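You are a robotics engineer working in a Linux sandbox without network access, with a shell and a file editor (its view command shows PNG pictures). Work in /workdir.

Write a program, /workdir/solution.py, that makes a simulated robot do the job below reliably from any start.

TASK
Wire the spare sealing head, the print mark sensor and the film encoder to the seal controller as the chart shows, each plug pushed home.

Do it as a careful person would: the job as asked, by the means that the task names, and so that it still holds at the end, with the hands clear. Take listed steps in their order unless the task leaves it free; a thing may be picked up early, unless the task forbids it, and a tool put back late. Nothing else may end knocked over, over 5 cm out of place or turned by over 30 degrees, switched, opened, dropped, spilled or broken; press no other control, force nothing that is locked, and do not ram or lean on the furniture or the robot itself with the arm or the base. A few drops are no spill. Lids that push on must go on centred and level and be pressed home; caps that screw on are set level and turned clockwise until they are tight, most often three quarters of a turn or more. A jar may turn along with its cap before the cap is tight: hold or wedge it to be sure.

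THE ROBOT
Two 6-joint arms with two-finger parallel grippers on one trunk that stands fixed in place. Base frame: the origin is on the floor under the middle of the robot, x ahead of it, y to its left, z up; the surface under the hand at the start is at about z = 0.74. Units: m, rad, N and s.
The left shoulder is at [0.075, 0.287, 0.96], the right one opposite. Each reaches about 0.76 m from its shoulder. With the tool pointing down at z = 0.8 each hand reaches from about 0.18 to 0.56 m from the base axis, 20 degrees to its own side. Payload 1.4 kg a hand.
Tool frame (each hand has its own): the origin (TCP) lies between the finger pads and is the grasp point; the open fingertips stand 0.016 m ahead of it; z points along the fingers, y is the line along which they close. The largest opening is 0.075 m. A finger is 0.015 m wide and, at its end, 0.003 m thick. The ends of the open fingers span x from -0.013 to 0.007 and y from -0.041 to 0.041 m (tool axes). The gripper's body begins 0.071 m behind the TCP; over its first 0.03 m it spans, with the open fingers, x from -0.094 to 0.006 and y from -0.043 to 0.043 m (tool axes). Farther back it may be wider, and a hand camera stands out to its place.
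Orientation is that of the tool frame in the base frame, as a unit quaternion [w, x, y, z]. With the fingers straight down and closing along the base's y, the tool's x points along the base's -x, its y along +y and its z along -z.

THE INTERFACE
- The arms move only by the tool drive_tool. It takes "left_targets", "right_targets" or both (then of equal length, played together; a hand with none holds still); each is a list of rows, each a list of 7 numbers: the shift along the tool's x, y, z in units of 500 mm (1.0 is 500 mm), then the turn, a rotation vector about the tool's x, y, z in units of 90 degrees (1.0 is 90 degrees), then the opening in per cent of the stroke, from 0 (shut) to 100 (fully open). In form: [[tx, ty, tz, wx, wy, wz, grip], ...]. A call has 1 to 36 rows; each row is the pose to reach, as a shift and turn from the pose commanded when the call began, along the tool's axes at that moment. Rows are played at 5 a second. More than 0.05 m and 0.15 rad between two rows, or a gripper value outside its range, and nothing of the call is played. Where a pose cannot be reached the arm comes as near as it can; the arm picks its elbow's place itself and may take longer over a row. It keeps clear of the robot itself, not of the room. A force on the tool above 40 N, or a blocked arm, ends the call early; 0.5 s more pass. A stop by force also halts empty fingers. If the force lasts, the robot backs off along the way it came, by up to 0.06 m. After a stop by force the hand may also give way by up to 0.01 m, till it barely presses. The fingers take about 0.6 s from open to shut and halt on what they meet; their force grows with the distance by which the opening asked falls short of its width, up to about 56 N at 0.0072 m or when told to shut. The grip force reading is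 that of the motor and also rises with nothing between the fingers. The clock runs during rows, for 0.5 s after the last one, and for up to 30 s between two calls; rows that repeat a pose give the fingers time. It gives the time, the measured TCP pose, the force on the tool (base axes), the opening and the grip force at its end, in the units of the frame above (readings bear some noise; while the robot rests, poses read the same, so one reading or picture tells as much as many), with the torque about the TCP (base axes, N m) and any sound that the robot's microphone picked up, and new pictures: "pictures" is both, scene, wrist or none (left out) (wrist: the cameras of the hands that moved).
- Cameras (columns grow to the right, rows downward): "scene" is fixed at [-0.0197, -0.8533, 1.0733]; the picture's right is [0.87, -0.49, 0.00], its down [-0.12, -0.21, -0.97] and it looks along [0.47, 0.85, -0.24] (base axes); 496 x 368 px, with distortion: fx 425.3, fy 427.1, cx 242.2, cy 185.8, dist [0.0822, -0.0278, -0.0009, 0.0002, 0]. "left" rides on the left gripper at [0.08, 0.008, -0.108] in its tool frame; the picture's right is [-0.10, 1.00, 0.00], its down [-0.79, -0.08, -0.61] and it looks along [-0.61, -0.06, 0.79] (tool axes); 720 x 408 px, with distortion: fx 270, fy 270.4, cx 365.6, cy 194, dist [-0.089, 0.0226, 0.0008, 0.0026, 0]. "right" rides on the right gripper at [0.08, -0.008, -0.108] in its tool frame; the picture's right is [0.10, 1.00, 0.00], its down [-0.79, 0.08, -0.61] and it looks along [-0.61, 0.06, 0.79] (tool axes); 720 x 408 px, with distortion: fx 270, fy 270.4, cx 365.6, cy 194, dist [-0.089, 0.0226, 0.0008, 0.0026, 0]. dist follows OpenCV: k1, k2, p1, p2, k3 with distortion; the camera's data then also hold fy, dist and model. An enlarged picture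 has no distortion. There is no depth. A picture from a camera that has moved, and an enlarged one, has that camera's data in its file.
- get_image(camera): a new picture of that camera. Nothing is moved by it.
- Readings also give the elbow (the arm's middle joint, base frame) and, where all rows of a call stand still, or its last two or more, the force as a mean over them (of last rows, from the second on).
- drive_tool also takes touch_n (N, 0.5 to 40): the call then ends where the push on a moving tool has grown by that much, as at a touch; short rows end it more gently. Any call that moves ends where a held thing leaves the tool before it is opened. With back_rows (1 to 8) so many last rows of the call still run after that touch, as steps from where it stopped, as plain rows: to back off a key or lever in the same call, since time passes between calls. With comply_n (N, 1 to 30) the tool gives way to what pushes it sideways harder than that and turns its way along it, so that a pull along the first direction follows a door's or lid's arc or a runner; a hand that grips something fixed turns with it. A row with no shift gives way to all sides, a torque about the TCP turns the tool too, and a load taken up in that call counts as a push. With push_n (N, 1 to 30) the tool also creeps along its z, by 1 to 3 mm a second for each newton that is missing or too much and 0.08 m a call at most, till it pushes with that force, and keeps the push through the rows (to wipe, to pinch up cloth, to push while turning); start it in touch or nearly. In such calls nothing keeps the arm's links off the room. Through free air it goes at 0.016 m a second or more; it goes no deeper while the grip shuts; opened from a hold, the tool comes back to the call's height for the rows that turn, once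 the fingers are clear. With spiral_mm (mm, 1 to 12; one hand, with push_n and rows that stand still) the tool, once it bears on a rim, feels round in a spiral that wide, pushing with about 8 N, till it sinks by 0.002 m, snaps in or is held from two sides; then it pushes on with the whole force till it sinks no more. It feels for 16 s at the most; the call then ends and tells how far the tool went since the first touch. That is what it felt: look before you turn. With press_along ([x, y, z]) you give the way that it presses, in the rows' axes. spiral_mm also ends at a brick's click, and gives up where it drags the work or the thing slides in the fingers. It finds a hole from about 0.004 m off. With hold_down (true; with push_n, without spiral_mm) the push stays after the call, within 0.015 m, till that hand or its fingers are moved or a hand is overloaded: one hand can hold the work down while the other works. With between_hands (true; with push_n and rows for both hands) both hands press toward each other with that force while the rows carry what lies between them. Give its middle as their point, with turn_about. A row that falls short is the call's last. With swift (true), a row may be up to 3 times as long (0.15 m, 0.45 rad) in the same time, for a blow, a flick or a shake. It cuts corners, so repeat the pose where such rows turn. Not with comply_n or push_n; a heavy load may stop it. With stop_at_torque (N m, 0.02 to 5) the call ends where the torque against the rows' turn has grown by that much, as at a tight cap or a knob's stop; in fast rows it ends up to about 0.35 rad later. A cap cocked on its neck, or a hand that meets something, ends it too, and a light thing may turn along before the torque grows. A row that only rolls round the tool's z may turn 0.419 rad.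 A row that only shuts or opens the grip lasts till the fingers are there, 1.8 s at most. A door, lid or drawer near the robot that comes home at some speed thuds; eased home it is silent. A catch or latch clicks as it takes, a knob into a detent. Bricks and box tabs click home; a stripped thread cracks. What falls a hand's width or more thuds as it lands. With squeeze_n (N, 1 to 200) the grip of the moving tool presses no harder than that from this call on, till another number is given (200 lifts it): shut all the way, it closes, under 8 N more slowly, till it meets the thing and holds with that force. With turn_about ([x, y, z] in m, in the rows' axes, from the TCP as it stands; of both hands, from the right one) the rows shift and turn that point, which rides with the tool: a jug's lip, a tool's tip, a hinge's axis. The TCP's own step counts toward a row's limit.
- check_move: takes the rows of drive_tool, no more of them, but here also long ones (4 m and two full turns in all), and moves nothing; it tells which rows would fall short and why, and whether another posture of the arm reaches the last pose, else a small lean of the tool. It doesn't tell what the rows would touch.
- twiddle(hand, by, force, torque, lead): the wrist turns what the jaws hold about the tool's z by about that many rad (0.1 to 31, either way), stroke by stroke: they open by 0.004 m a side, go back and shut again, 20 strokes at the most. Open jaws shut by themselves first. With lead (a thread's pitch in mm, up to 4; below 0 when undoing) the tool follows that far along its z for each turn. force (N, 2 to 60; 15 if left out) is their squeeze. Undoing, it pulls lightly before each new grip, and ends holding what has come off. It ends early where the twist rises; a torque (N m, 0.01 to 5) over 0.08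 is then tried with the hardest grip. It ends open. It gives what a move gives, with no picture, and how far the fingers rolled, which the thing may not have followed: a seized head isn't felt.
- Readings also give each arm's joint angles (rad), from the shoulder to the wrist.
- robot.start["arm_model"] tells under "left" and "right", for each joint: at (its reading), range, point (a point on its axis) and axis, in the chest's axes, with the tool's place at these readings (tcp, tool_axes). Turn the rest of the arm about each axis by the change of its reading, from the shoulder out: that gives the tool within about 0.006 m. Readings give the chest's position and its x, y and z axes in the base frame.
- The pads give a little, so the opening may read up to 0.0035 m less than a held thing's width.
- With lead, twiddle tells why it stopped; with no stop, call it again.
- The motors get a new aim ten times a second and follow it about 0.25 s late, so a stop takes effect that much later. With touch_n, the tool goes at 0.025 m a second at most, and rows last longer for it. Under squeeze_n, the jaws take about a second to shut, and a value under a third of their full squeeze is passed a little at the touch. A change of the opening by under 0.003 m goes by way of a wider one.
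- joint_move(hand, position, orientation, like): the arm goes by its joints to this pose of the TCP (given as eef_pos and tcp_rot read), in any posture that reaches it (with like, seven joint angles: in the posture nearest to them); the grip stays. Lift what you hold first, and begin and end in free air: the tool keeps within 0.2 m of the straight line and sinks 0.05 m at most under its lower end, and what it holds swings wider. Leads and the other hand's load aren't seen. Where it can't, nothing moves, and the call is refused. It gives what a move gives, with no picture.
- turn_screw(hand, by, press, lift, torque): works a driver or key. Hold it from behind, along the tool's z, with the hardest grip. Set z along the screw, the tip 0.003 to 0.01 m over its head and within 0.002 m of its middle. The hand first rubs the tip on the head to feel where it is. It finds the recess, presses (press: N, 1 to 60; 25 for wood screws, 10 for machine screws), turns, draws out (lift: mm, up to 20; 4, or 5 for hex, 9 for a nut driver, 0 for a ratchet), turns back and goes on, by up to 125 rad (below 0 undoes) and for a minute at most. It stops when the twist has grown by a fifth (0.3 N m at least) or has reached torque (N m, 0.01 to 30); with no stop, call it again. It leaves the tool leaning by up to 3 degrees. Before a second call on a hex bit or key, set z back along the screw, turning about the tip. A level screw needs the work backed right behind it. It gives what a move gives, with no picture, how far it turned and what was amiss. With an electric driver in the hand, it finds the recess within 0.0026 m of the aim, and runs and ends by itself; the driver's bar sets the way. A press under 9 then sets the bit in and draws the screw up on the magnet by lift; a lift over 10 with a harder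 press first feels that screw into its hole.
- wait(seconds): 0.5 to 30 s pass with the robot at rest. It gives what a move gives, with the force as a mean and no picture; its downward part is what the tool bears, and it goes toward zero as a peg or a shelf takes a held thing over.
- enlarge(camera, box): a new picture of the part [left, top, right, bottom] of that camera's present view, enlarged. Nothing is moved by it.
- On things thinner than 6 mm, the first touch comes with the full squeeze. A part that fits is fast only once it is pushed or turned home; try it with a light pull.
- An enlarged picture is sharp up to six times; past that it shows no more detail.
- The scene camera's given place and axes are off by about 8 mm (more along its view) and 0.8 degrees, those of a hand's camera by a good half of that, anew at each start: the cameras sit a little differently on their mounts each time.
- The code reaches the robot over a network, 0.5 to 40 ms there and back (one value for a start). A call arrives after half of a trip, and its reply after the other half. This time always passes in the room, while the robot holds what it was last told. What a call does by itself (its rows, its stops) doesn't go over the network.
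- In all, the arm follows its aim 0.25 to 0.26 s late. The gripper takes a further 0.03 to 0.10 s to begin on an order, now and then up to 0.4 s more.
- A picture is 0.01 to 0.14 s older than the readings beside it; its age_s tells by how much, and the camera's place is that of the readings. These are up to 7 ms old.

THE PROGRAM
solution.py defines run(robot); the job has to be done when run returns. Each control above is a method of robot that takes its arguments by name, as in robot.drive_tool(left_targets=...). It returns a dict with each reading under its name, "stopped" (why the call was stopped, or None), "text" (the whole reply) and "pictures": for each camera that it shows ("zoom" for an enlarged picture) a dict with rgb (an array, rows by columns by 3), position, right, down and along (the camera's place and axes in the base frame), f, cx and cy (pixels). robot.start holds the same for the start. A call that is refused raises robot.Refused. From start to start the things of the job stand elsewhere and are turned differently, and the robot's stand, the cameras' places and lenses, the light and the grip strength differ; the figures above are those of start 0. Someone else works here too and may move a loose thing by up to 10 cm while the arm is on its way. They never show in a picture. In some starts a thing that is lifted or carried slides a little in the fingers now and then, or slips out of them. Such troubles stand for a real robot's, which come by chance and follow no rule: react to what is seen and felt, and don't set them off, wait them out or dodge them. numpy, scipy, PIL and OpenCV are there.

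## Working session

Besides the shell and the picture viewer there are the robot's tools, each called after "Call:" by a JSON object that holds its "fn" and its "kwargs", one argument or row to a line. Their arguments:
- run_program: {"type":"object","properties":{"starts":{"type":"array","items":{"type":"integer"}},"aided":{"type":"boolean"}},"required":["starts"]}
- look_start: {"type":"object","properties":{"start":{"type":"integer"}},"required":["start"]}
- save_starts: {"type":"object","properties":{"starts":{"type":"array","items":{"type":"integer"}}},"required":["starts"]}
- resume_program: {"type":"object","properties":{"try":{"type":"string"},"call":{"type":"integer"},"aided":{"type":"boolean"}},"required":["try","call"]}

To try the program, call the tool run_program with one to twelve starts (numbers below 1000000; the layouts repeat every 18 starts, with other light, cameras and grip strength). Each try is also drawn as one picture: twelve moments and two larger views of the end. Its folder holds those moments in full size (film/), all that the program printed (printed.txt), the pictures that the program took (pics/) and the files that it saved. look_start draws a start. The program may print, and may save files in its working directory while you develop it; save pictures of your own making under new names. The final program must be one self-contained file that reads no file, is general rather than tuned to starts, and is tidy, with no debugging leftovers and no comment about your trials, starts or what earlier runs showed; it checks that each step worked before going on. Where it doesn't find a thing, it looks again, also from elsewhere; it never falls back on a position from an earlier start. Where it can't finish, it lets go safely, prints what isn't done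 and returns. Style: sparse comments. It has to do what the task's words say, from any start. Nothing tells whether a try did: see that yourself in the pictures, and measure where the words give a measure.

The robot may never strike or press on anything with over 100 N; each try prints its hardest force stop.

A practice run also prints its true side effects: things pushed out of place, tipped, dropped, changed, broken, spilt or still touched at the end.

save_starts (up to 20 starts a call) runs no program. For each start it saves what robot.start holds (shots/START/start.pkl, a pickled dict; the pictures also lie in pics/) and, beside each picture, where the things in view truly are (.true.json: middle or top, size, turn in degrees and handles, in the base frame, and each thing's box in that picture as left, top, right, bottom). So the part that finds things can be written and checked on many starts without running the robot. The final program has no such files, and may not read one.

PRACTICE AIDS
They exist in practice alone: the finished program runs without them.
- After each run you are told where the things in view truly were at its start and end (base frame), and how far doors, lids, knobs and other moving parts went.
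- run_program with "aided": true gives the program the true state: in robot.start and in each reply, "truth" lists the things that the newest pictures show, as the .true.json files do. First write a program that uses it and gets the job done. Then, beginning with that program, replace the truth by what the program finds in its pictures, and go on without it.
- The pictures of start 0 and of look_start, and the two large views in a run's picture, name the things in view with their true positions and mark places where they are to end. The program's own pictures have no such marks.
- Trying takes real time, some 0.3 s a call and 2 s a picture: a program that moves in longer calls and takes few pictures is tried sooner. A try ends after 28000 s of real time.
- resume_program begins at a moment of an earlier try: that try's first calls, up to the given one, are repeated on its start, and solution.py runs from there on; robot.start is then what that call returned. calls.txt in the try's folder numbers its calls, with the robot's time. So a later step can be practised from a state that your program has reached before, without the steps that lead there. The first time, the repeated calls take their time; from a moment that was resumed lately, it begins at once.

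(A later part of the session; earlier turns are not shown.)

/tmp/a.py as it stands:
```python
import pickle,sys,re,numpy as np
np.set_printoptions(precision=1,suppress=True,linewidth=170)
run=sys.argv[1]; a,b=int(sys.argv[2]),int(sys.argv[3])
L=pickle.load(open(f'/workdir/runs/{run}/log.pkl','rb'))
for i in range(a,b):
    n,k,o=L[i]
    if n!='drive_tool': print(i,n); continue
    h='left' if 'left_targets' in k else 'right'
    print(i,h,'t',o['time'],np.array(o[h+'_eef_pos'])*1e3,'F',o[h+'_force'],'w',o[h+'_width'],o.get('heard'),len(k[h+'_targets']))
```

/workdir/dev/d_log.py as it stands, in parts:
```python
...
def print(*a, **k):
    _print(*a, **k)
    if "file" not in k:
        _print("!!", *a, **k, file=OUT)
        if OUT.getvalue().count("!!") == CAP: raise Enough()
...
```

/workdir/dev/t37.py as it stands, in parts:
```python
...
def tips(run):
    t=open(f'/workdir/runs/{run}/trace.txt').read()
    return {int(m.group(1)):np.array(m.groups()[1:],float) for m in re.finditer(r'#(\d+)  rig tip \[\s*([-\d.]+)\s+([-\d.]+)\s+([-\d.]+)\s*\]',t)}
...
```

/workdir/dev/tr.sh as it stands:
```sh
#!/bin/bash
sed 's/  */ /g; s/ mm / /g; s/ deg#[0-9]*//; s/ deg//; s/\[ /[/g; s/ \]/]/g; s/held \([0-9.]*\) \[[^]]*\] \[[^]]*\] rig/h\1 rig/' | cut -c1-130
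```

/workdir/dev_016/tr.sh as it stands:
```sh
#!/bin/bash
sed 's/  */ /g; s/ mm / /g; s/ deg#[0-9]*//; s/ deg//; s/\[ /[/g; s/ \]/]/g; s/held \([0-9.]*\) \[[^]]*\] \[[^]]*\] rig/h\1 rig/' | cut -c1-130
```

```bash
cd /workdir/runs; grep -H -B3 -A3 "trouble" 023_*/trace.txt | sed 's/trace.txt//' | ../dev/tr.sh | cut -c1-170
```

```text
023_start1207/-#49 press [3.5] tip 4.2 
023_start1207/-#50 press [6] tip 9.3 
023_start1207/-#51 press [9] tip 11.8 
023_start1207/:#52 trouble ['stopped in row 8 (right hand): the arm was blocked; the commanded pose is now the measured one']
023_start1207/-#52 press [12, 20, 20, 20] tip 14.1 snap
023_start1207/-#53 press [0] tip 13.8 snap
023_start1207/-#55 h0.61 rig tip [13.6 0.3 0.5] [0.5 -0.1 0.]
--
023_start1207/-#91 press [3.5] tip 4.1 
023_start1207/-#92 press [6] tip 12.6 
023_start1207/-#93 press [9] tip 17.1 
023_start1207/:#94 trouble ['stopped in row 8 (left hand): the arm was blocked; the commanded pose is now the measured one']
023_start1207/-#94 press [12, 20, 20, 20] tip 19.7 snap
023_start1207/-#95 press [0] tip 20.0 snap
023_start1207/-#97 h0.71 rig tip [19.2 0.8 0.5] [-0.1 -0.6 0.2]
--
023_start1207/-#149 press [3.5] tip 4.7 
023_start1207/-#150 press [6] tip 5.5 
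023_start1207/-#151 press [9] tip 6.7 
023_start1207/:#152 trouble ['stopped in row 8 (left hand): the arm was blocked; the commanded pose is now the measured one']
023_start1207/-#152 press [12, 20, 20, 20] tip 15.6 
023_start1207/-#153 press [0] tip 15.8 
023_start1207/-#155 h0.53 rig tip [14.9 -0. -0.3] [0.1 3.2 -0.1]
023_start1207/-#155 hold [-27.2 -0. 9.5] [-0.3 -4.3 -0.5] room 7.5
023_start1207/:#156 trouble ['stopped in row 14 (left hand): the arm was blocked; the commanded pose is now the measured one']
023_start1207/-#156 press [12, 24, 24, 24] tip 15.0 
023_start1207/-#157 press [0] tip 15.3 
023_start1207/-#159 h0.56 rig tip [14.8 -0.1 -0.3] [-0. 3.5 -0.2]
023_start1207/-#159 hold [-27.1 -0. 9.5] [-0.4 -4.3 -0.4] room 7.3
023_start1207/:#160 trouble ['stopped in row 16 (left hand): the arm was blocked; the commanded pose is now the measured one']
023_start1207/-#160 press [12, 28, 28, 28] tip 14.5 
023_start1207/-#161 press [0] tip 15.1 
023_start1207/-#163 h0.55 rig tip [14.7 -0.1 -0.3] [0.1 3.4 -0.2]
--
023_start1207/-#191 press [3.5] tip 5.0 
023_start1207/-#192 press [6] tip 10.2 
023_start1207/-#193 press [9] tip 14.5 
023_start1207/:#194 trouble ['stopped in row 8 (left hand): the arm was blocked; the commanded pose is now the measured one']
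023_start1207/-#194 press [12, 20, 20, 20] tip 17.7 snap
023_start1207/-#195 press [0] tip 18.0 snap
023_start1207/-#197 h0.52 rig tip [18. -0.1 0.2] [-0.1 -0.4 -0.5]
--
023_start1207/-#250 press [3.5] tip 2.6 
023_start1207/-#251 press [6] tip 3.6 
023_start1207/-#252 press [9] tip 5.4 
023_start1207/:#253 trouble ['stopped in row 8 (right hand): the arm was blocked; the commanded pose is now the measured one']
023_start1207/-#253 press [12, 20, 20, 20] tip 9.2 snap
023_start1207/-#254 press [0] tip 9.8 snap
023_start1207/-#256 h0.68 rig tip [9.2 0.2 0.6] [0.2 -0.2 -0.3]
--
023_start1207/-#279 press [3.5] tip 4.5 
023_start1207/-#280 press [6] tip 8.0 
023_start1207/-#281 press [9] tip 9.5 
023_start1207/:#282 trouble ['stopped in row 8 (right hand): the arm was blocked; the commanded pose is now the measured one']
023_start1207/-#282 press [12, 20, 20, 20] tip 11.8 snap
023_start1207/-#283 press [0] tip 11.9 snap
023_start1207/-#285 h0.63 rig tip [11.9 -0.4 0.7] [0.1 -0.6 -0.1]
--
023_start1207/-#309 press [3.5] tip 3.0 
023_start1207/-#310 press [6] tip 3.8 
023_start1207/-#311 press [9] tip 5.2 
023_start1207/:#312 trouble ['stopped in row 8 (right hand): the arm was blocked; the commanded pose is now the measured one']
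023_start1207/-#312 press [12, 20, 20, 20] tip 9.1 snap
023_start1207/-#313 press [0] tip 9.3 snap
023_start1207/-#315 h0.72 rig tip [9.5 0. 0.6] [0.4 -0.6 0.1]
--
023_start1207/-#342 press [3.5] tip 2.0 
023_start1207/-#343 press [6] tip 4.2 
023_start1207/-#344 press [9] tip 9.0 
023_start1207/:#345 trouble ['stopped in row 8 (right hand): the arm was blocked; the commanded pose is now the measured one']
023_start1207/-#345 press [12, 20, 20, 20] tip 11.6 snap
023_start1207/-#346 press [0] tip 11.8 snap
023_start1207/-#348 h0.75 rig tip [11.9 -0.1 0.7] [0.1 -0.2 -0.1]
--
023_start1207/-#372 down miss [-7.5 1.2 -4.4]
023_start1207/-#374 width -1.0
023_start1207/-#376 held 0.64 [-1. -0.4 0.6] [-1.4 -1.5 -0.7] hold [-26.6 -0.4 16.6] [1.4 1.5 0.7] room 5.0
023_start1207/:#377 trouble ['stopped in row 12 (left hand): the arm was blocked; the commanded pose is now the measured one']
023_start1207/-#377 press [12, 20, 20, 20] tip 13.6 snap
023_start1207/-#378 press [0] tip 13.8 snap
023_start1207/-#380 h0.61 rig tip [13.5 -0.2 0.7] [-0.5 -0.3 -0.3]
--
023_start156/-#64 press [3.5] tip 2.3 
023_start156/-#65 press [6] tip 4.2 
023_start156/-#66 press [9] tip 9.1 
023_start156/:#67 trouble ['stopped in row 8 (left hand): the arm was blocked; the commanded pose is now the measured one']
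023_start156/-#67 press [12, 20, 20, 20] tip 12.0 snap
023_start156/-#68 press [0] tip 12.0 snap
023_start156/-#70 h0.59 rig tip [12. 0.3 1.] [-0.5 -0.5 0.]
--
023_start156/-#138 press [3.5] tip 4.0 
023_start156/-#139 press [6] tip 7.5 
023_start156/-#140 press [9] tip 13.2 
023_start156/:#141 trouble ['stopped in row 8 (right hand): the arm was blocked; the commanded pose is now the measured one']
023_start156/-#141 press [12, 20, 20, 20] tip 11.7 
023_start156/-#142 press [0] tip 11.7 
023_start156/-#144 h0.62 rig tip [12. 2.6 0.7] [0.8 -0.8 -0.2]
023_start156/-#144 hold [-32.5 -0.1 13.6] [-2. 0.6 1.3] room 10.7
023_start156/:#145 trouble ['stopped in row 12 (right hand): the arm was blocked; the commanded pose is now the measured one']
023_start156/-#145 press [12, 24, 24, 24] tip 14.6 
023_start156/-#146 press [0] tip 14.5 
023_start156/-#148 h0.64 rig tip [14.7 2.5 0.7] [0.7 -0.5 0.1]
023_start156/-#148 hold [-32.8 -0.1 13.7] [-1.8 0. 1.3] room 11.3
023_start156/:#149 trouble ['stopped in row 14 (right hand): the arm was blocked; the commanded pose is now the measured one']
023_start156/-#149 press [12, 28, 28, 28] tip 18.3 snap
023_start156/-#150 press [0] tip 17.5 snap
023_start156/-#152 h0.62 rig tip [18.1 2.1 0.5] [-0.2 0.3 0.5]
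--
023_start156/-#175 press [3.5] tip 2.8 
023_start156/-#176 press [6] tip 7.4 
023_start156/-#177 press [9] tip 10.4 
023_start156/:#178 trouble ['stopped in row 8 (left hand): the arm was blocked; the commanded pose is now the measured one']
023_start156/-#178 press [12, 20, 20, 20] tip 12.0 snap
023_start156/-#179 press [0] tip 12.5 snap
023_start156/-#181 h0.61 rig tip [12.4 0.4 0.9] [-0.2 -0.4 0.1]
--
023_start156/-#205 press [3.5] tip 5.1 
023_start156/-#206 press [6] tip 7.9 
023_start156/-#207 press [9] tip 14.4 
023_start156/:#208 trouble ['stopped in row 8 (left hand): the arm was blocked; the commanded pose is now the measured one']
023_start156/-#208 press [12, 20, 20, 20] tip 18.4 snap
023_start156/-#209 press [0] tip 18.5 snap
023_start156/-#211 h0.53 rig tip [18.8 0.1 0.4] [-0. -0.8 0.2]
--
023_start156/-#252 press [3.5] tip 1.1 
023_start156/-#253 press [6] tip 2.8 
023_start156/-#254 press [9] tip 5.1 
023_start156/:#255 trouble ['stopped in row 8 (right hand): the arm was blocked; the commanded pose is now the measured one']
023_start156/-#255 press [12, 20, 20, 20] tip 7.1 snap
023_start156/-#256 press [0] tip 7.4 snap
023_start156/-#258 h0.50 rig tip [7.8 0.6 1.3] [-0.1 -0.7 0.3]
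--
023_start156/-#292 press [3.5] tip 3.5 
023_start156/-#293 press [6] tip 7.6 
023_start156/-#294 press [9] tip 10.0 
023_start156/:#295 trouble ['stopped in row 8 (right hand): the arm was blocked; the commanded pose is now the measured one']
023_start156/-#295 press [12, 20, 20, 20] tip 12.3 snap
023_start156/-#296 press [0] tip 12.4 snap
023_start156/-#298 h0.62 rig tip [12.3 -0.1 0.7] [0.4 -0.4 -0.1]
--
023_start156/-#348 press [3.5] tip 2.9 
023_start156/-#349 press [6] tip 4.5 
023_start156/-#350 press [9] tip 8.1 
023_start156/:#351 trouble ['stopped in row 8 (right hand): the arm was blocked; the commanded pose is now the measured one']
023_start156/-#351 press [12, 20, 20, 20] tip 11.2 snap
023_start156/-#352 press [0] tip 11.4 snap
023_start156/-#354 h0.54 rig tip [11.9 -0.3 0.6] [-0.2 -0.8 -0.2]
--
023_start156/-#378 down miss [-5.3 -1.3 -5.8]
023_start156/-#380 width -1.1
023_start156/-#382 held 0.54 [0.4 0.2 2.2] [-1.4 -2.9 0.9] hold [-27.9 0. 10.1] [1.4 2.9 -0.9] room 4.4
023_start156/:#383 trouble ['stopped in row 12 (right hand): the arm was blocked; the commanded pose is now the measured one']
023_start156/-#383 press [12, 20, 20, 20] tip 8.7 snap
023_start156/-#384 press [0] tip 8.8 snap
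023_start156/-#386 h0.55 rig tip [8.9 0. 0.8] [-0.1 -0.5 0.1]
--
023_start201/-#76 press [3.5] tip 1.2 
023_start201/-#77 press [6] tip 5.5 
023_start201/-#78 press [9] tip 9.9 
023_start201/:#79 trouble ['stopped in row 8 (left hand): the arm was blocked; the commanded pose is now the measured one']
023_start201/-#79 press [12, 20, 20, 20] tip 12.8 snap
023_start201/-#80 press [0] tip 13.0 snap
023_start201/-#82 h0.58 rig tip [12.8 0.4 0.9] [0.1 -0.6 0.1]
--
023_start201/-#105 press [3.5] tip 4.3 
023_start201/-#106 press [6] tip 9.5 
023_start201/-#107 press [9] tip 16.1 
023_start201/:#108 trouble ['stopped in row 8 (left hand): the arm was blocked; the commanded pose is now the measured one']
023_start201/-#108 press [12, 20, 20, 20] tip 19.7 snap
023_start201/-#109 press [0] tip 19.9 snap
023_start201/-#111 h0.67 rig tip [19.4 0.7 0.3] [-0. -0.2 0.1]
--
023_start201/-#134 press [3.5] tip 3.3 
023_start201/-#135 press [6] tip 5.2 
023_start201/-#136 press [9] tip 9.3 
023_start201/:#137 trouble ['stopped in row 8 (left hand): the arm was blocked; the commanded pose is now the measured one']
023_start201/-#137 press [12, 20, 20, 20] tip 12.3 snap
023_start201/-#138 press [0] tip 12.7 snap
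023_start201/-#140 h0.67 rig tip [12.7 0.2 0.9] [-0.5 -1. 0.]
--
023_start201/-#165 press [3.5] tip 4.6 
023_start201/-#166 press [6] tip 8.9 
023_start201/-#167 press [9] tip 15.1 
023_start201/:#168 trouble ['stopped in row 8 (left hand): the arm was blocked; the commanded pose is now the measured one']
023_start201/-#168 press [12, 20, 20, 20] tip 18.7 snap
023_start201/-#169 press [0] tip 18.8 snap
023_start201/-#171 h0.67 rig tip [18.9 0.1 0.3] [-0.1 -0.7 0.1]
--
023_start201/-#208 press [3.5] tip 2.6 
023_start201/-#209 press [6] tip 3.7 
023_start201/-#210 press [9] tip 6.0 
023_start201/:#211 trouble ['stopped in row 8 (right hand): the arm was blocked; the commanded pose is now the measured one']
023_start201/-#211 press [12, 20, 20, 20] tip 9.4 snap
023_start201/-#212 press [0] tip 9.1 snap
023_start201/-#214 h0.55 rig tip [8.7 -0. 0.8] [0.5 -0.2 -0.]
--
023_start201/-#222 close 0.72 1 [-1.3 2.6 -0.9] [0.8 0.6 0.2]
023_start201/-#222 grip 0.0 right y0 l0 t30 32
023_start201/-#223 down miss [-7.2 0. -12.6]
023_start201/:#225 trouble ['stopped in row 2 (right hand): the force on the tool passed its limit at 40 N (the readings are from 
023_start201/-#225 width -16.0
023_start201/-!! Setback: the fingers did not close on the plug alone.
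023_start201/-#230 survey b(221,-82,96) b(155,-533,-72) y(90,-486,-72) 
--
023_start201/-#300 press [3.5] tip 3.0 
023_start201/-#301 press [6] tip 7.1 
023_start201/-#302 press [9] tip 9.8 
023_start201/:#303 trouble ['stopped in row 8 (right hand): the arm was blocked; the commanded pose is now the measured one']
023_start201/-#303 press [12, 20, 20, 20] tip 12.0 snap
023_start201/-#304 press [0] tip 11.9 snap
023_start201/-#306 h0.54 rig tip [11.9 -0.5 0.9] [0. -1.2 -0.2]
--
023_start201/-#329 press [3.5] tip 3.1 
023_start201/-#330 press [6] tip 4.5 
023_start201/-#331 press [9] tip 6.4 
023_start201/:#332 trouble ['stopped in row 8 (right hand): the arm was blocked; the commanded pose is now the measured one']
023_start201/-#332 press [12, 20, 20, 20] tip 9.3 snap
023_start201/-#333 press [0] tip 9.5 snap
023_start201/-#335 h0.61 rig tip [9.4 -0. 0.7] [0.5 -0.6 -0.]
--
023_start201/-#394 down miss [-7.5 0.6 -8.2]
023_start201/-#396 width -1.0
023_start201/-#398 held 0.51 [-2.4 0.1 3.3] [0.2 -0.6 0.2] hold [-25.5 0.1 7.9] [-0.2 0.6 -0.2] room 2.7
023_start201/:#399 trouble ['stopped in row 12 (right hand): the arm was blocked; the commanded pose is now the measured one']
023_start201/-#399 press [12, 20, 20, 20] tip 14.8 
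023_start201/-#400 press [0] tip 14.1 
023_start201/-#402 h0.53 rig tip [12.8 0. 0.5] [0.2 0.2 0.3]
023_start201/-#402 hold [-25.3 0.1 7.8] [-0.3 0.5 -0.4] room 2.5
023_start201/:#403 trouble ['stopped in row 12 (right hand): the arm was blocked; the commanded pose is now the measured one']
023_start201/-#403 press [12, 24, 24, 24] tip 13.4 
023_start201/-#404 press [0] tip 13.1 
023_start201/-#406 h0.57 rig tip [12.7 0. 0.5] [-0.2 0. 0.4]
--
023_start201/-#412 down miss [-3.7 4.2 -9.1]
023_start201/-#414 width -1.0
023_start201/-#416 held 0.57 [0.4 -0.2 2.] [-0.1 -0.9 -0.2] hold [-28.3 0. 9.4] [0.1 0.9 0.2] room 4.9
023_start201/:#417 trouble ['stopped in row 12 (right hand): the arm was blocked; the commanded pose is now the measured one']
023_start201/-#417 press [12, 20, 20, 20] tip 8.1 
023_start201/-#418 press [0] tip 8.2 
023_start201/-#420 h0.59 rig tip [7.7 -0.3 0.1] [-0.4 0.3 0.2]
023_start201/-#420 hold [-28. 0.1 9.3] [0.1 0.3 0.1] room 5.3
023_start201/:#421 trouble ['stopped in row 14 (right hand): the arm was blocked; the commanded pose is now the measured one']
023_start201/-#421 press [12, 24, 24, 24] tip 11.8 snap
023_start201/-#422 press [0] tip 12.1 snap
023_start201/-#424 h0.56 rig tip [12.1 -0.3 0.7] [-0.1 -0.4 0.2]
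--
023_start214/-#54 press [3.5] tip 3.0 
023_start214/-#55 press [6] tip 5.2 
023_start214/-#56 press [9] tip 9.9 
023_start214/:#57 trouble ['stopped in row 8 (left hand): the arm was blocked; the commanded pose is now the measured one']
023_start214/-#57 press [12, 20, 20, 20] tip 12.6 snap
023_start214/-#58 press [0] tip 12.8 snap
023_start214/-#60 h0.55 rig tip [13.3 0.1 0.6] [-0. -0.8 0.2]
--
023_start214/-#84 press [3.5] tip 6.0 
023_start214/-#85 press [6] tip 9.8 
023_start214/-#86 press [9] tip 16.7 
023_start214/:#87 trouble ['stopped in row 8 (left hand): the arm was blocked; the commanded pose is now the measured one']
023_start214/-#87 press [12, 20, 20, 20] tip 19.2 snap
023_start214/-#88 press [0] tip 19.2 snap
023_start214/-#90 h0.67 rig tip [18.9 0.4 0.3] [-0. 1. -0.2]
--
023_start214/-#141 press [3.5] tip 3.3 
023_start214/-#142 press [6] tip 4.1 
023_start214/-#143 press [9] tip 5.4 
023_start214/:#144 trouble ['stopped in row 8 (left hand): the arm was blocked; the commanded pose is now the measured one']
023_start214/-#144 press [12, 20, 20, 20] tip 14.5 
023_start214/-#145 press [0] tip 14.4 
023_start214/-#147 h0.57 rig tip [14.5 0.3 0.1] [-0. 1.8 0.]
023_start214/-#147 hold [-27.1 -0. 10.] [-0.4 -2.1 0.2] room 6.3
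023_start214/:#148 trouble ['stopped in row 14 (left hand): the arm was blocked; the commanded pose is now the measured one']
023_start214/-#148 press [12, 24, 24, 24] tip 18.1 snap
023_start214/-#149 press [0] tip 18.5 snap
023_start214/-#151 h0.54 rig tip [18.6 0.1 0.1] [0. 1.9 0.1]
--
023_start214/-#205 press [3.5] tip 2.2 
< truncated lines 278-593 >
...s [3.5] tip 2.2 
023_start266/-#276 press [6] tip 4.0 
023_start266/-#277 press [9] tip 6.9 
023_start266/:#278 trouble ['stopped in row 8 (right hand): the arm was blocked; the commanded pose is now the measured one']
023_start266/-#278 press [12, 20, 20, 20] tip 8.9 snap
023_start266/-#279 press [0] tip 9.1 snap
023_start266/-#281 h0.65 rig tip [9.6 0.4 0.7] [0.1 -0.7 0.2]
--
023_start266/-#312 press [3.5] tip 2.6 
023_start266/-#313 press [6] tip 5.4 
023_start266/-#314 press [9] tip 9.5 
023_start266/:#315 trouble ['stopped in row 8 (right hand): the arm was blocked; the commanded pose is now the measured one']
023_start266/-#315 press [12, 20, 20, 20] tip 12.1 snap
023_start266/-#316 press [0] tip 12.4 snap
023_start266/-#318 h0.58 rig tip [13.1 -0.2 0.4] [-0. -0.9 0.]
--
023_start279/-#59 press [3.5] tip 3.4 
023_start279/-#60 press [6] tip 6.8 
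023_start279/-#61 press [9] tip 10.4 
023_start279/:#62 trouble ['stopped in row 8 (left hand): the arm was blocked; the commanded pose is now the measured one']
023_start279/-#62 press [12, 20, 20, 20] tip 13.5 snap
023_start279/-#63 press [0] tip 13.1 snap
023_start279/-#65 h0.60 rig tip [12.8 0. 0.8] [-0.2 -0.6 -0.]
--
023_start279/-#90 press [3.5] tip 8.3 
023_start279/-#91 press [6] tip 15.3 
023_start279/-#92 press [9] tip 17.8 
023_start279/:#93 trouble ['stopped in row 8 (left hand): the arm was blocked; the commanded pose is now the measured one']
023_start279/-#93 press [12, 20, 20, 20] tip 20.6 snap
023_start279/-#94 press [0] tip 19.9 snap
023_start279/-#96 h0.67 rig tip [18.7 0.6 0.4] [-0. -0.6 0.1]
--
023_start279/-#118 press [3.5] tip 3.3 
023_start279/-#119 press [6] tip 5.3 
023_start279/-#120 press [9] tip 9.7 
023_start279/:#121 trouble ['stopped in row 8 (left hand): the arm was blocked; the commanded pose is now the measured one']
023_start279/-#121 press [12, 20, 20, 20] tip 10.7 
023_start279/-#122 press [0] tip 10.6 
023_start279/-#124 h0.59 rig tip [10.5 -0.2 0.4] [-0.1 -0. -0.2]
023_start279/-#124 hold [-27.2 0.2 13.9] [-0.8 -6.5 0.] room 9.2
023_start279/:#125 trouble ['stopped in row 14 (left hand): the arm was blocked; the commanded pose is now the measured one']
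023_start279/-#125 press [12, 24, 24, 24] tip 13.0 snap
023_start279/-#126 press [0] tip 13.5 snap
023_start279/-#128 h0.60 rig tip [13.2 -0.2 0.5] [-0.1 -0.1 -0.4]
--
023_start279/-#151 press [3.5] tip 5.1 
023_start279/-#152 press [6] tip 9.2 
023_start279/-#153 press [9] tip 14.8 
023_start279/:#154 trouble ['stopped in row 8 (left hand): the arm was blocked; the commanded pose is now the measured one']
023_start279/-#154 press [12, 20, 20, 20] tip 18.5 snap
023_start279/-#155 press [0] tip 19.0 snap
023_start279/-#157 h0.59 rig tip [19.1 0. 0.2] [-0.2 -0.3 0.3]
--
023_start279/-#229 press [3.5] tip 6.2 
023_start279/-#230 press [6] tip 9.9 
023_start279/-#231 press [9] tip 11.7 
023_start279/:#232 trouble ['stopped in row 8 (right hand): the arm was blocked; the commanded pose is now the measured one']
023_start279/-#232 press [12, 20, 20, 20] tip 13.4 snap
023_start279/-#233 press [0] tip 13.8 snap
023_start279/-#235 h0.51 rig tip [13. -0.1 -0.3] [0.3 0.5 -0.1]
--
023_start279/-#266 press [3.5] tip 2.7 
023_start279/-#267 press [6] tip 4.3 
023_start279/-#268 press [9] tip 6.2 
023_start279/:#269 trouble ['stopped in row 8 (right hand): the arm was blocked; the commanded pose is now the measured one']
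023_start279/-#269 press [12, 20, 20, 20] tip 9.0 snap
023_start279/-#270 press [0] tip 9.2 snap
023_start279/-#272 h0.55 rig tip [9.2 -0.1 0.7] [0. -0.4 -0.1]
--
023_start279/-#295 press [3.5] tip 2.9 
023_start279/-#296 press [6] tip 5.1 
023_start279/-#297 press [9] tip 9.1 
023_start279/:#298 trouble ['stopped in row 8 (right hand): the arm was blocked; the commanded pose is now the measured one']
023_start279/-#298 press [12, 20, 20, 20] tip 11.9 snap
023_start279/-#299 press [0] tip 12.1 snap
023_start279/-#301 h0.61 rig tip [11.9 -0.4 0.7] [-0.1 -0.4 -0.2]
--
023_start279/-#325 down miss [-5.6 -2.4 -6.4]
023_start279/-#327 width -1.0
023_start279/-#329 held 0.60 [0.6 -0.3 0.1] [0.6 0.2 -0.4] hold [-28.6 0.2 10.8] [-0.6 -0.2 0.4] room 6.9
023_start279/:#330 trouble ['stopped in row 12 (right hand): the arm was blocked; the commanded pose is now the measured one']
023_start279/-#330 press [12, 20, 20, 20] tip 9.6 snap
023_start279/-#331 press [0] tip 9.6 snap
023_start279/-#333 h0.58 rig tip [8.6 -0. 0.8] [-0.2 0.1 0.]
--
023_start292/-#64 press [3.5] tip 1.4 
023_start292/-#65 press [6] tip 5.3 
023_start292/-#66 press [9] tip 10.6 
023_start292/:#67 trouble ['stopped in row 8 (left hand): the arm was blocked; the commanded pose is now the measured one']
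023_start292/-#67 press [12, 20, 20, 20] tip 13.3 snap
023_start292/-#68 press [0] tip 13.3 snap
023_start292/-#70 h0.61 rig tip [13.2 0.1 0.7] [-0.2 -0.5 -0.1]
--
023_start292/-#93 press [3.5] tip 4.1 
023_start292/-#94 press [6] tip 9.0 
023_start292/-#95 press [9] tip 15.6 
023_start292/:#96 trouble ['stopped in row 8 (left hand): the arm was blocked; the commanded pose is now the measured one']
023_start292/-#96 press [12, 20, 20, 20] tip 19.4 snap
023_start292/-#97 press [0] tip 19.3 snap
023_start292/-#99 h0.68 rig tip [18.8 0.8 0.5] [-0.2 -0.7 0.1]
--
023_start292/-#122 press [3.5] tip 3.9 
023_start292/-#123 press [6] tip 7.0 
023_start292/-#124 press [9] tip 10.6 
023_start292/:#125 trouble ['stopped in row 8 (left hand): the arm was blocked; the commanded pose is now the measured one']
023_start292/-#125 press [12, 20, 20, 20] tip 13.7 snap
023_start292/-#126 press [0] tip 13.9 snap
023_start292/-#128 h0.61 rig tip [13.8 0.4 0.5] [-0.2 -0.4 0.1]
--
023_start292/-#164 press [3.5] tip 4.6 
023_start292/-#165 press [6] tip 8.7 
023_start292/-#166 press [9] tip 12.3 
023_start292/:#167 trouble ['stopped in row 8 (left hand): the arm was blocked; the commanded pose is now the measured one']
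023_start292/-#167 press [12, 20, 20, 20] tip 18.8 snap
023_start292/-#168 press [0] tip 18.9 snap
023_start292/-#170 h0.53 rig tip [19.2 0.1 -0.] [-0.3 -0. -0.2]
--
023_start292/-#224 press [3.5] tip 2.8 
023_start292/-#225 press [6] tip 5.0 
023_start292/-#226 press [9] tip 6.2 
023_start292/:#227 trouble ['stopped in row 8 (right hand): the arm was blocked; the commanded pose is now the measured one']
023_start292/-#227 press [12, 20, 20, 20] tip 10.5 snap
023_start292/-#228 press [0] tip 10.3 snap
023_start292/-#230 h0.54 rig tip [9.1 0.1 0.7] [-0.1 -0.2 -0.2]
--
023_start292/-#249 close 0.77 1 [-3. 2.2 -0.9] [0.8 0.5 -0.1]
023_start292/-#249 grip 0.3 right y0 l-9 t30 32
023_start292/-#250 down miss [-6.6 -5.5 -13.9]
023_start292/:#251 trouble ['stopped in row 1 (right hand): the force on the tool passed its limit at 40 N (the readings are from 
023_start292/-#252 width -0.9
023_start292/-#255 held 0.70 [-4.4 0.1 0.2] [-0.8 0.7 0.6] hold [-23.8 -0. 11.7] [0.8 -0.7 -0.6] room 2.9
023_start292/-#258 h0.60 rig tip [-18.4 -2.7 -3.1] [-1. 0.1 0.]
--
023_start292/-#293 press [3.5] tip 3.1 
023_start292/-#294 press [6] tip 5.7 
023_start292/-#295 press [9] tip 7.2 
023_start292/:#296 trouble ['stopped in row 8 (right hand): the arm was blocked; the commanded pose is now the measured one']
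023_start292/-#296 press [12, 20, 20, 20] tip 9.7 snap
023_start292/-#297 press [0] tip 10.2 snap
023_start292/-#299 h0.56 rig tip [9.6 0.5 0.6] [-0. -0.5 0.1]
--
023_start292/-#328 press [3.5] tip 4.7 
023_start292/-#329 press [6] tip 8.3 
023_start292/-#330 press [9] tip 11.1 
023_start292/:#331 trouble ['stopped in row 8 (right hand): the arm was blocked; the commanded pose is now the measured one']
023_start292/-#331 press [12, 20, 20, 20] tip 12.5 snap
023_start292/-#332 press [0] tip 12.8 snap
023_start292/-#334 h0.51 rig tip [12.4 0.5 0.6] [0.1 -0.5 -0.1]
--
023_start292/-#358 down miss [-6.1 -1. -5.1]
023_start292/-#360 width -0.9
023_start292/-#362 held 0.54 [-1.9 0.1 1.9] [0.2 -0.4 0.1] hold [-26. 0. 9.2] [-0.2 0.4 -0.1] room 4.0
023_start292/:#363 trouble ['stopped in row 12 (right hand): the arm was blocked; the commanded pose is now the measured one']
023_start292/-#363 press [12, 20, 20, 20] tip 14.7 snap
023_start292/-#364 press [0] tip 14.4 snap
023_start292/-#366 h0.48 rig tip [13.2 0.1 -0.4] [-0.2 0.2 -0.]
--
023_start5611/-#36 press [3.5] tip 3.8 
023_start5611/-#37 press [6] tip 5.9 
023_start5611/-#38 press [9] tip 11.0 
023_start5611/:#39 trouble ['stopped in row 8 (left hand): the arm was blocked; the commanded pose is now the measured one']
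023_start5611/-#39 press [12, 20, 20, 20] tip 13.9 snap
023_start5611/-#40 press [0] tip 14.1 snap
023_start5611/-#42 h0.57 rig tip [14.3 -0.4 0.4] [-0.7 -0.3 -0.5]
--
023_start5611/-#100 press [3.5] tip 3.9 
023_start5611/-#101 press [6] tip 8.8 
023_start5611/-#102 press [9] tip 10.8 
023_start5611/:#103 trouble ['stopped in row 8 (left hand): the arm was blocked; the commanded pose is now the measured one']
023_start5611/-#103 press [12, 20, 20, 20] tip 12.2 snap
023_start5611/-#104 press [0] tip 13.0 snap
023_start5611/-#106 h0.63 rig tip [13.1 0.1 0.8] [0.1 -0.5 0.1]
--
023_start5611/-#130 press [3.5] tip 5.4 
023_start5611/-#131 press [6] tip 11.0 
023_start5611/-#132 press [9] tip 15.2 
023_start5611/:#133 trouble ['stopped in row 8 (left hand): the arm was blocked; the commanded pose is now the measured one']
023_start5611/-#133 press [12, 20, 20, 20] tip 18.6 snap
023_start5611/-#134 press [0] tip 18.6 snap
023_start5611/-#136 h0.55 rig tip [18.8 0.1 0.3] [-0.1 0.3 0.5]
--
023_start5611/-#194 press [3.5] tip 3.3 
023_start5611/-#195 press [6] tip 5.0 
023_start5611/-#196 press [9] tip 7.3 
023_start5611/:#197 trouble ['stopped in row 8 (right hand): the arm was blocked; the commanded pose is now the measured one']
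023_start5611/-#197 press [12, 20, 20, 20] tip 9.9 snap
023_start5611/-#198 press [0] tip 10.2 snap
023_start5611/-#200 h0.52 rig tip [9.4 0.1 0.4] [0.4 0.2 0.]
--
023_start5611/-#229 press [3.5] tip 4.3 
023_start5611/-#230 press [6] tip 8.9 
023_start5611/-#231 press [9] tip 10.8 
023_start5611/:#232 trouble ['stopped in row 8 (right hand): the arm was blocked; the commanded pose is now the measured one']
023_start5611/-#232 press [12, 20, 20, 20] tip 13.2 snap
023_start5611/-#233 press [0] tip 12.0 snap
023_start5611/-#235 h0.52 rig tip [12.1 -0.4 0.6] [0.5 -0.3 0.]
--
023_start5611/-#288 press [3.5] tip 3.0 
023_start5611/-#289 press [6] tip 4.3 
023_start5611/-#290 press [9] tip 6.0 
023_start5611/:#291 trouble ['stopped in row 8 (right hand): the arm was blocked; the commanded pose is now the measured one']
023_start5611/-#291 press [12, 20, 20, 20] tip 9.6 snap
023_start5611/-#292 press [0] tip 9.6 snap
023_start5611/-#294 h0.56 rig tip [9.3 0.5 0.7] [0.5 -0.8 0.3]
--
023_start5611/-#318 press [3.5] tip 3.9 
023_start5611/-#319 press [6] tip 7.2 
023_start5611/-#320 press [9] tip 9.7 
023_start5611/:#321 trouble ['stopped in row 8 (right hand): the arm was blocked; the commanded pose is now the measured one']
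023_start5611/-#321 press [12, 20, 20, 20] tip 12.4 snap
023_start5611/-#322 press [0] tip 12.5 snap
023_start5611/-#324 h0.63 rig tip [12.3 -0.1 0.6] [0.4 -0.8 0.3]
--
023_start5611/-#348 down miss [-7. 1.1 -3.7]
023_start5611/-#350 width -0.7
023_start5611/-#352 held 0.62 [-0.5 -0.1 2.4] [0.2 0.2 -0.4] hold [-27.6 -0.1 8.] [-0.2 -0.2 0.4] room 5.1
023_start5611/:#353 trouble ['stopped in row 12 (left hand): the arm was blocked; the commanded pose is now the measured one']
023_start5611/-#353 press [12, 20, 20, 20] tip 19.2 snap
023_start5611/-#354 press [0] tip 19.5 snap
023_start5611/-#356 h0.65 rig tip [18.2 0.4 0.5] [0.2 -0.4 -0.4]
--
023_start8909/-#81 press [3.5] tip 5.4 
023_start8909/-#82 press [6] tip 9.0 
023_start8909/-#83 press [9] tip 15.1 
023_start8909/:#84 trouble ['stopped in row 8 (left hand): the arm was blocked; the commanded pose is now the measured one']
023_start8909/-#84 press [12, 20, 20, 20] tip 19.4 snap
023_start8909/-#85 press [0] tip 19.5 snap
023_start8909/-#87 h0.64 rig tip [18.5 0.5 0.5] [-0.2 -0.8 0.]
--
023_start8909/-#115 press [3.5] tip 4.0 
023_start8909/-#116 press [6] tip 6.1 
023_start8909/-#117 press [9] tip 9.7 
023_start8909/:#118 trouble ['stopped in row 8 (left hand): the arm was blocked; the commanded pose is now the measured one']
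023_start8909/-#118 press [12, 20, 20, 20] tip 12.8 snap
023_start8909/-#119 press [0] tip 12.8 snap
023_start8909/-#121 h0.64 rig tip [12.7 -0.1 0.9] [-0.3 -0.6 0.3]
--
023_start8909/-#145 press [3.5] tip 5.5 
023_start8909/-#146 press [6] tip 9.2 
023_start8909/-#147 press [9] tip 14.3 
023_start8909/:#148 trouble ['stopped in row 8 (left hand): the arm was blocked; the commanded pose is now the measured one']
023_start8909/-#148 press [12, 20, 20, 20] tip 18.5 snap
023_start8909/-#149 press [0] tip 18.7 snap
023_start8909/-#151 h0.53 rig tip [18.8 0.2 0.3] [0.1 -0.3 0.1]
--
023_start8909/-#204 press [3.5] tip 3.4 
023_start8909/-#205 press [6] tip 5.0 
023_start8909/-#206 press [9] tip 6.7 
023_start8909/:#207 trouble ['stopped in row 8 (right hand): the arm was blocked; the commanded pose is now the measured one']
023_start8909/-#207 press [12, 20, 20, 20] tip 9.7 snap
023_start8909/-#208 press [0] tip 9.9 snap
023_start8909/-#210 h0.61 rig tip [9.2 0.2 0.5] [0.1 -0. -0.1]
--
023_start8909/-#241 press [3.5] tip 3.7 
023_start8909/-#242 press [6] tip 8.4 
023_start8909/-#243 press [9] tip 10.8 
023_start8909/:#244 trouble ['stopped in row 8 (right hand): the arm was blocked; the commanded pose is now the measured one']
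023_start8909/-#244 press [12, 20, 20, 20] tip 12.1 snap
023_start8909/-#245 press [0] tip 11.4 snap
023_start8909/-#247 h0.66 rig tip [11.8 -0.6 0.9] [0.1 0.4 -0.6]
--
023_start8909/-#269 press [3.5] tip 3.2 
023_start8909/-#270 press [6] tip 4.6 
023_start8909/-#271 press [9] tip 6.6 
023_start8909/:#272 trouble ['stopped in row 8 (right hand): the arm was blocked; the commanded pose is now the measured one']
023_start8909/-#272 press [12, 20, 20, 20] tip 9.0 snap
023_start8909/-#273 press [0] tip 9.8 snap
023_start8909/-#275 h0.61 rig tip [9.1 -0.1 0.7] [0.1 0. 0.1]
--
023_start8909/-#304 press [3.5] tip 3.9 
023_start8909/-#305 press [6] tip 7.4 
023_start8909/-#306 press [9] tip 9.0 
023_start8909/:#307 trouble ['stopped in row 8 (right hand): the arm was blocked; the commanded pose is now the measured one']
023_start8909/-#307 press [12, 20, 20, 20] tip 11.7 snap
023_start8909/-#308 press [0] tip 11.9 snap
023_start8909/-#310 h0.64 rig tip [11.6 0.1 0.8] [0.5 -0.7 -0.2]
--
023_start8909/-#334 down miss [-5.7 3.2 -6.7]
023_start8909/-#336 width -0.9
023_start8909/-#338 held 0.57 [1. 0.1 2.4] [-0.1 -0.7 -0.2] hold [-28.9 -0.2 9.4] [0.1 0.7 0.1] room 6.4
023_start8909/:#339 trouble ['stopped in row 12 (left hand): the arm was blocked; the commanded pose is now the measured one']
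023_start8909/-#339 press [12, 20, 20, 20] tip 13.9 snap
023_start8909/-#340 press [0] tip 14.3 snap
023_start8909/-#342 h0.52 rig tip [14. -0. 0.3] [-0. -1.4 -0.2]
```

```bash
cd /workdir/runs; for d in 023_*; do echo "$d: "; grep -h "inspect" $d/trace.txt | sed -E 's/.*inspect ([a-z])[a-z]* (\S+) (\S+) \[ *([-0-9.]+).*/\1 \4(\3)/' | paste - - - - - - - - | tr '\t' ' '; done; cd ../dev; python stats.py 023
```

```text
023_start1207: 
g -5.7(0.83) r -0.8(0.83) g 0.1(0.88) r 0.2(0.83) y -0.1(0.94) b 0.3(0.94) y -0.2(0.94) b 0.2(0.96)
g 0.3(0.79) r -0.8(0.83) g 0.2(0.91) r 0.2(0.84) y -0.1(0.94) b 0.1(0.95) y -0.3(0.93) b 0.3(0.95)
023_start156: 
g 0.3(0.82) r 0.(0.82) g -0.8(0.81) r -0.1(0.83) y -0.(0.94) b 0.3(0.87) y -6.3(0.91) b 0.2(0.93)
g 0.3(0.75) r 0.(0.81) g -0.9(0.71) r 0.1(0.82) y -0.1(0.94) b 0.3(0.88) y -0.2(0.93) b -0.1(0.92)
023_start201: 
g 0.(0.89) r -0.(0.82) g 0.3(0.92) r 0.2(0.89) y 0.(0.94) b -1.1(0.92) y -0.1(0.93) b -5.3(0.91)
g -0.(0.90) r -0.1(0.82) g 0.3(0.93) r 0.2(0.91) y -0.(0.94) b 0.3(0.93) y -0.1(0.93) b 0.4(0.95)
023_start214: 
g -6.2(0.83) r -0.2(0.83) g 0.1(0.90) r 0.2(0.87) y 0.1(0.94) b 0.2(0.95) y -0.1(0.93) b 0.4(0.95)
g -0.1(0.79) r -0.2(0.83) g 0.2(0.92) r 0.1(0.88) y 0.1(0.94) b 0.2(0.93) y -0.2(0.93) b 0.4(0.96)
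023_start227: 
g -0.3(0.82) r -0.1(0.83) g 0.3(0.88) r -6.4(0.88) y 0.1(0.95) b 0.2(0.93) y -0.2(0.91) b 0.2(0.93)
g -0.3(0.81) r -0.1(0.83) g 0.2(0.87) r 0.2(0.87) y 0.1(0.94) b 0.2(0.92) y -0.1(0.92) b 0.3(0.93)
023_start240: 
g -0.2(0.81) r -0.2(0.82) g -0.1(0.86) r 0.1(0.87) y -0.(0.94) b 0.3(0.90) y 0.1(0.93) b -5.4(0.91)
g -0.3(0.80) r -0.3(0.83) g -0.(0.88) r 0.1(0.85) y -0.(0.94) b 0.3(0.90) y 0.1(0.93) b 0.1(0.95)
023_start253: 
g 0.3(0.76) r 0.1(0.82) g 0.1(0.87) r 0.1(0.85) y 0.(0.94) b 0.5(0.95) y -0.(0.93) b -4.4(0.95)
g 0.4(0.82) r 0.1(0.82) g 0.2(0.88) r 0.1(0.86) y 0.(0.95) b 0.5(0.95) y -0.(0.93) b 0.2(0.96)
023_start266: 
g 0.4(0.84) r -0.1(0.83) g 3.2(0.04) r 0.2(0.87) y 0.(0.95) b 0.3(0.91) y -0.1(0.94) b 0.4(0.95)
g 0.3(0.82) r -0.1(0.83) g 3.7(0.03) r 0.2(0.84) y -0.(0.94) b 0.3(0.91) y -0.3(0.93) b 0.4(0.95)
g 0.3(0.87) r -0.2(0.84) g 3.6(0.04) r 0.2(0.85) y -0.(0.95) b 0.3(0.93) y -0.2(0.93) b 0.3(0.95)
023_start279: 
g 0.2(0.75) r -0.2(0.83) g 0.8(0.82) r 0.1(0.85) y -3.9(0.95) b 0.3(0.93) y -0.1(0.92) b 0.1(0.95)
g 0.4(0.75) r -0.1(0.83) g 0.1(0.90) r 0.2(0.84) y -0.2(0.93) b 0.3(0.94) y -0.1(0.89) b 0.(0.93)
023_start292: 
g 0.3(0.88) r -0.7(0.83) g 0.1(0.93) r -0.3(0.85) y 0.1(0.95) b -4.9(0.93) y -0.1(0.92) b 0.4(0.93)
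g 0.2(0.86) r -0.7(0.83) g 0.2(0.92) r 0.2(0.82) y 0.2(0.95) b -0.1(0.91) y -0.1(0.93) b 0.4(0.95)
023_start5611: 
g 0.2(0.92) r -0.3(0.83) g 0.3(0.90) r -5.1(0.85) y -0.(0.93) b 0.2(0.86) y 0.1(0.91) b 0.1(0.90)
g 0.3(0.88) r -0.1(0.83) g 0.3(0.91) r -0.4(0.88) y 0.1(0.94) b 0.2(0.85) y -0.(0.89) b 0.2(0.96)
023_start8909: 
g 0.(0.75) r 0.(0.83) g -5.5(0.92) r 0.1(0.88) y 0.1(0.94) b 0.4(0.89) y -0.1(0.94) b 0.2(0.96)
g -0.(0.77) r 0.(0.82) g -0.2(0.91) r 0.1(0.87) y 0.1(0.94) b 0.4(0.88) y -0.1(0.94) b 0.2(0.95)
g 24 entries 26 failed 0 strokes [(1, 17), (0, 4), (2, 3)] calls [30.5 34.  79. ] hold x [-34.6  -29.1  -27.15 -24.19 -23.3 ] z [ 9.6  10.95 19.3 ] room [1.7  2.6  5.25]
   failed: []
r 24 entries 27 failed 1 strokes [(1, 16), (2, 4), (0, 2), (4, 1), (3, 1)] calls [32. 54. 71.] hold x [-33.7  -31.53 -27.65 -25.72 -23.9 ] z [ 9.3 10.  16.4] room [2.5  4.66 6.05]
   failed: [('start156', None, -0.1)]
b 24 entries 26 failed 2 strokes [(1, 19), (0, 4), (2, 1)] calls [32.5 38.7 81. ] hold x [-31.   -29.87 -28.35 -25.96 -23.8 ] z [ 9.4 10.4 13.4] room [2.9  4.16 6.3 ]
   failed: [('start201', None, 3.5), ('start201', None, 3.3)]
y 28 entries 37 failed 13 strokes [(1, 22), (0, 6)] calls [32.  69.2 87. ] hold x [-33.9  -30.22 -28.3  -25.81 -24.8 ] z [ 8.9 10.  14.7] room [2.7  3.87 6.6 ]
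   failed: [('start240', None, 1.7), ('start240', None, 2.4), ('start240', None, 2.7), ('start240', None, 2.7), ('start240', None, 2.7), ('start240', None, 2.4), ('start240', None, 2.4), ('start240', None, 1.7), ('start240', None, 2.3), ('start240', None, 3.7), ('start240', None, -0.0), ('start240', None, 2.5), ('start5611', None, 3.4)]
```

```bash
cd /workdir/runs; grep -H -B4 -A2 "trouble.*force" 023_*/trace.txt | sed 's/trace.txt//; s/023_start//' | ../dev/tr.sh | cut -c1-110; echo; grep -h "down miss" 02[123]_*/trace.txt | sed 's/.*\[//; s/\]//' | python -c "
import sys,numpy as np
M=np.array([l.split() for l in sys.stdin],float); print(len(M)); print(np.percentile(M,[0,1,5,25,50,75,95,100],axis=0).round(1))"; python /tmp/a.py 023_start201 219 227;  python /tmp/a.py 023_start5611 345 352
```

```text
201/-#219 STEP connect -35 t=318
201/-#222 close 0.72 1 [-1.3 2.6 -0.9] [0.8 0.6 0.2]
201/-#222 grip 0.0 right y0 l0 t30 32
201/-#223 down miss [-7.2 0. -12.6]
201/:#225 trouble ['stopped in row 2 (right hand): the force on the tool passed its limit at 40 N (the reading
201/-#225 width -16.0
201/-!! Setback: the fingers did not close on the plug alone.
--
227/-#49 STEP connect 35 t=69
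227/-#53 close 0.84 1 [-1.4 -0.9 -0.8] [0.2 0.5 -2.3]
227/-#53 grip 0.0 left y0 l0 t30 50
227/-#54 down miss [-11.5 5. -14.8]
227/:#55 trouble ['stopped in row 1 (left hand): the force on the tool passed its limit at 40 N (the readings 
227/-#56 width -0.9
227/-#59 held 0.78 [-4.2 -0. 0.2] [-0.1 0.8 0.3] hold [-23.9 0.1 9.9] [0.1 -0.9 -0.2] room 2.5
--
253/-#31 STEP connect 105 t=55
253/-#35 close 0.90 1 [-1.5 -0.5 0.1] [0.1 0.9 -2.1]
253/-#35 grip 0.7 right y12 l9 t30 35
253/-#36 down miss [-1. -0.3 -3.2]
253/:#38 trouble ['stopped in row 1 (right hand): the force on the tool passed its limit at 40 N (the readings
253/-#38 width -0.8
253/-#41 held 0.63 [0.6 -0. -0.8] [-1.4 1.9 0.6] hold [-29.1 0. 12.6] [1.4 -1.9 -0.6] room 8.8
--
253/-#291 survey b(195,-82,90) b(156,-534,-72) y(87,-485,-72) 
253/-#291 STEP connect -35 t=367
253/-#294 close 0.59 1 [0.7 1.9 -1.5] [2.6 -0.3 1.]
253/-#294 grip 0.1 right y0 l0 t30 32
253/:#295 trouble ['stopped in row 5 (right hand): the force on the tool passed its limit at 40 N (the reading
253/-!! Setback: stopped in row 5 (right hand): the force on the tool passed its limit at 40 N (the readings a
253/-#299 survey b(195,-82,90) b(156,-536,-72) y(86,-486,-72) 
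--
292/-#246 STEP connect -35 t=335
292/-#249 close 0.77 1 [-3. 2.2 -0.9] [0.8 0.5 -0.1]
292/-#249 grip 0.3 right y0 l-9 t30 32
292/-#250 down miss [-6.6 -5.5 -13.9]
292/:#251 trouble ['stopped in row 1 (right hand): the force on the tool passed its limit at 40 N (the reading
292/-#252 width -0.9
292/-#255 held 0.70 [-4.4 0.1 0.2] [-0.8 0.7 0.6] hold [-23.8 -0. 11.7] [0.8 -0.7 -0.6] room 2.9

421
[[-14.8  -5.5 -16.1]
 [-12.1  -3.7 -13. ]
 [ -7.2  -2.   -6.4]
 [ -2.2  -0.6  -3.3]
 [ -1.2   0.1  -2.4]
 [ -0.6   0.9  -1.6]
 [  0.3   2.9  -0.5]
 [  4.6   8.1   2.3]]
219 get_image
220 right t 326.6 [279.3 -48.7 792.9] F [0.4, 0.0, 0.6] w 0.032 None 18
221 get_image
222 enlarge
223 right t 329.4 [278.8 -45.2 775.7] F [-1.5, -4.4, 13.0] w 0.032 None 5
224 right t 330.2 [278.4 -44.  774. ] F [-1.9, -11.0, 26.8] w 0.032 None 1
225 right t 331.3 [281.2 -39.  762.7] F [-0.3, 0.8, 1.1] w 0.0 None 4
226 right t 332.9 [283.2 -37.1 763.5] F [0.5, -0.7, -0.2] w 0.032 None 4
345 left t 417.5 [501.2  78.2 814.6] F [1.3, -1.9, -0.5] w 0.05 None 11
346 get_image
347 enlarge
348 left t 420.2 [502.7  78.5 786.3] F [-0.5, -0.1, 0.1] w 0.05 None 5
349 left t 420.9 [496.9  80.7 781.9] F [2.1, -1.6, 0.5] w 0.05 None 1
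350 left t 422.5 [495.   79.8 780.9] F [-0.1, 1.2, 0.4] w 0.0333 None 4
351 get_image
```

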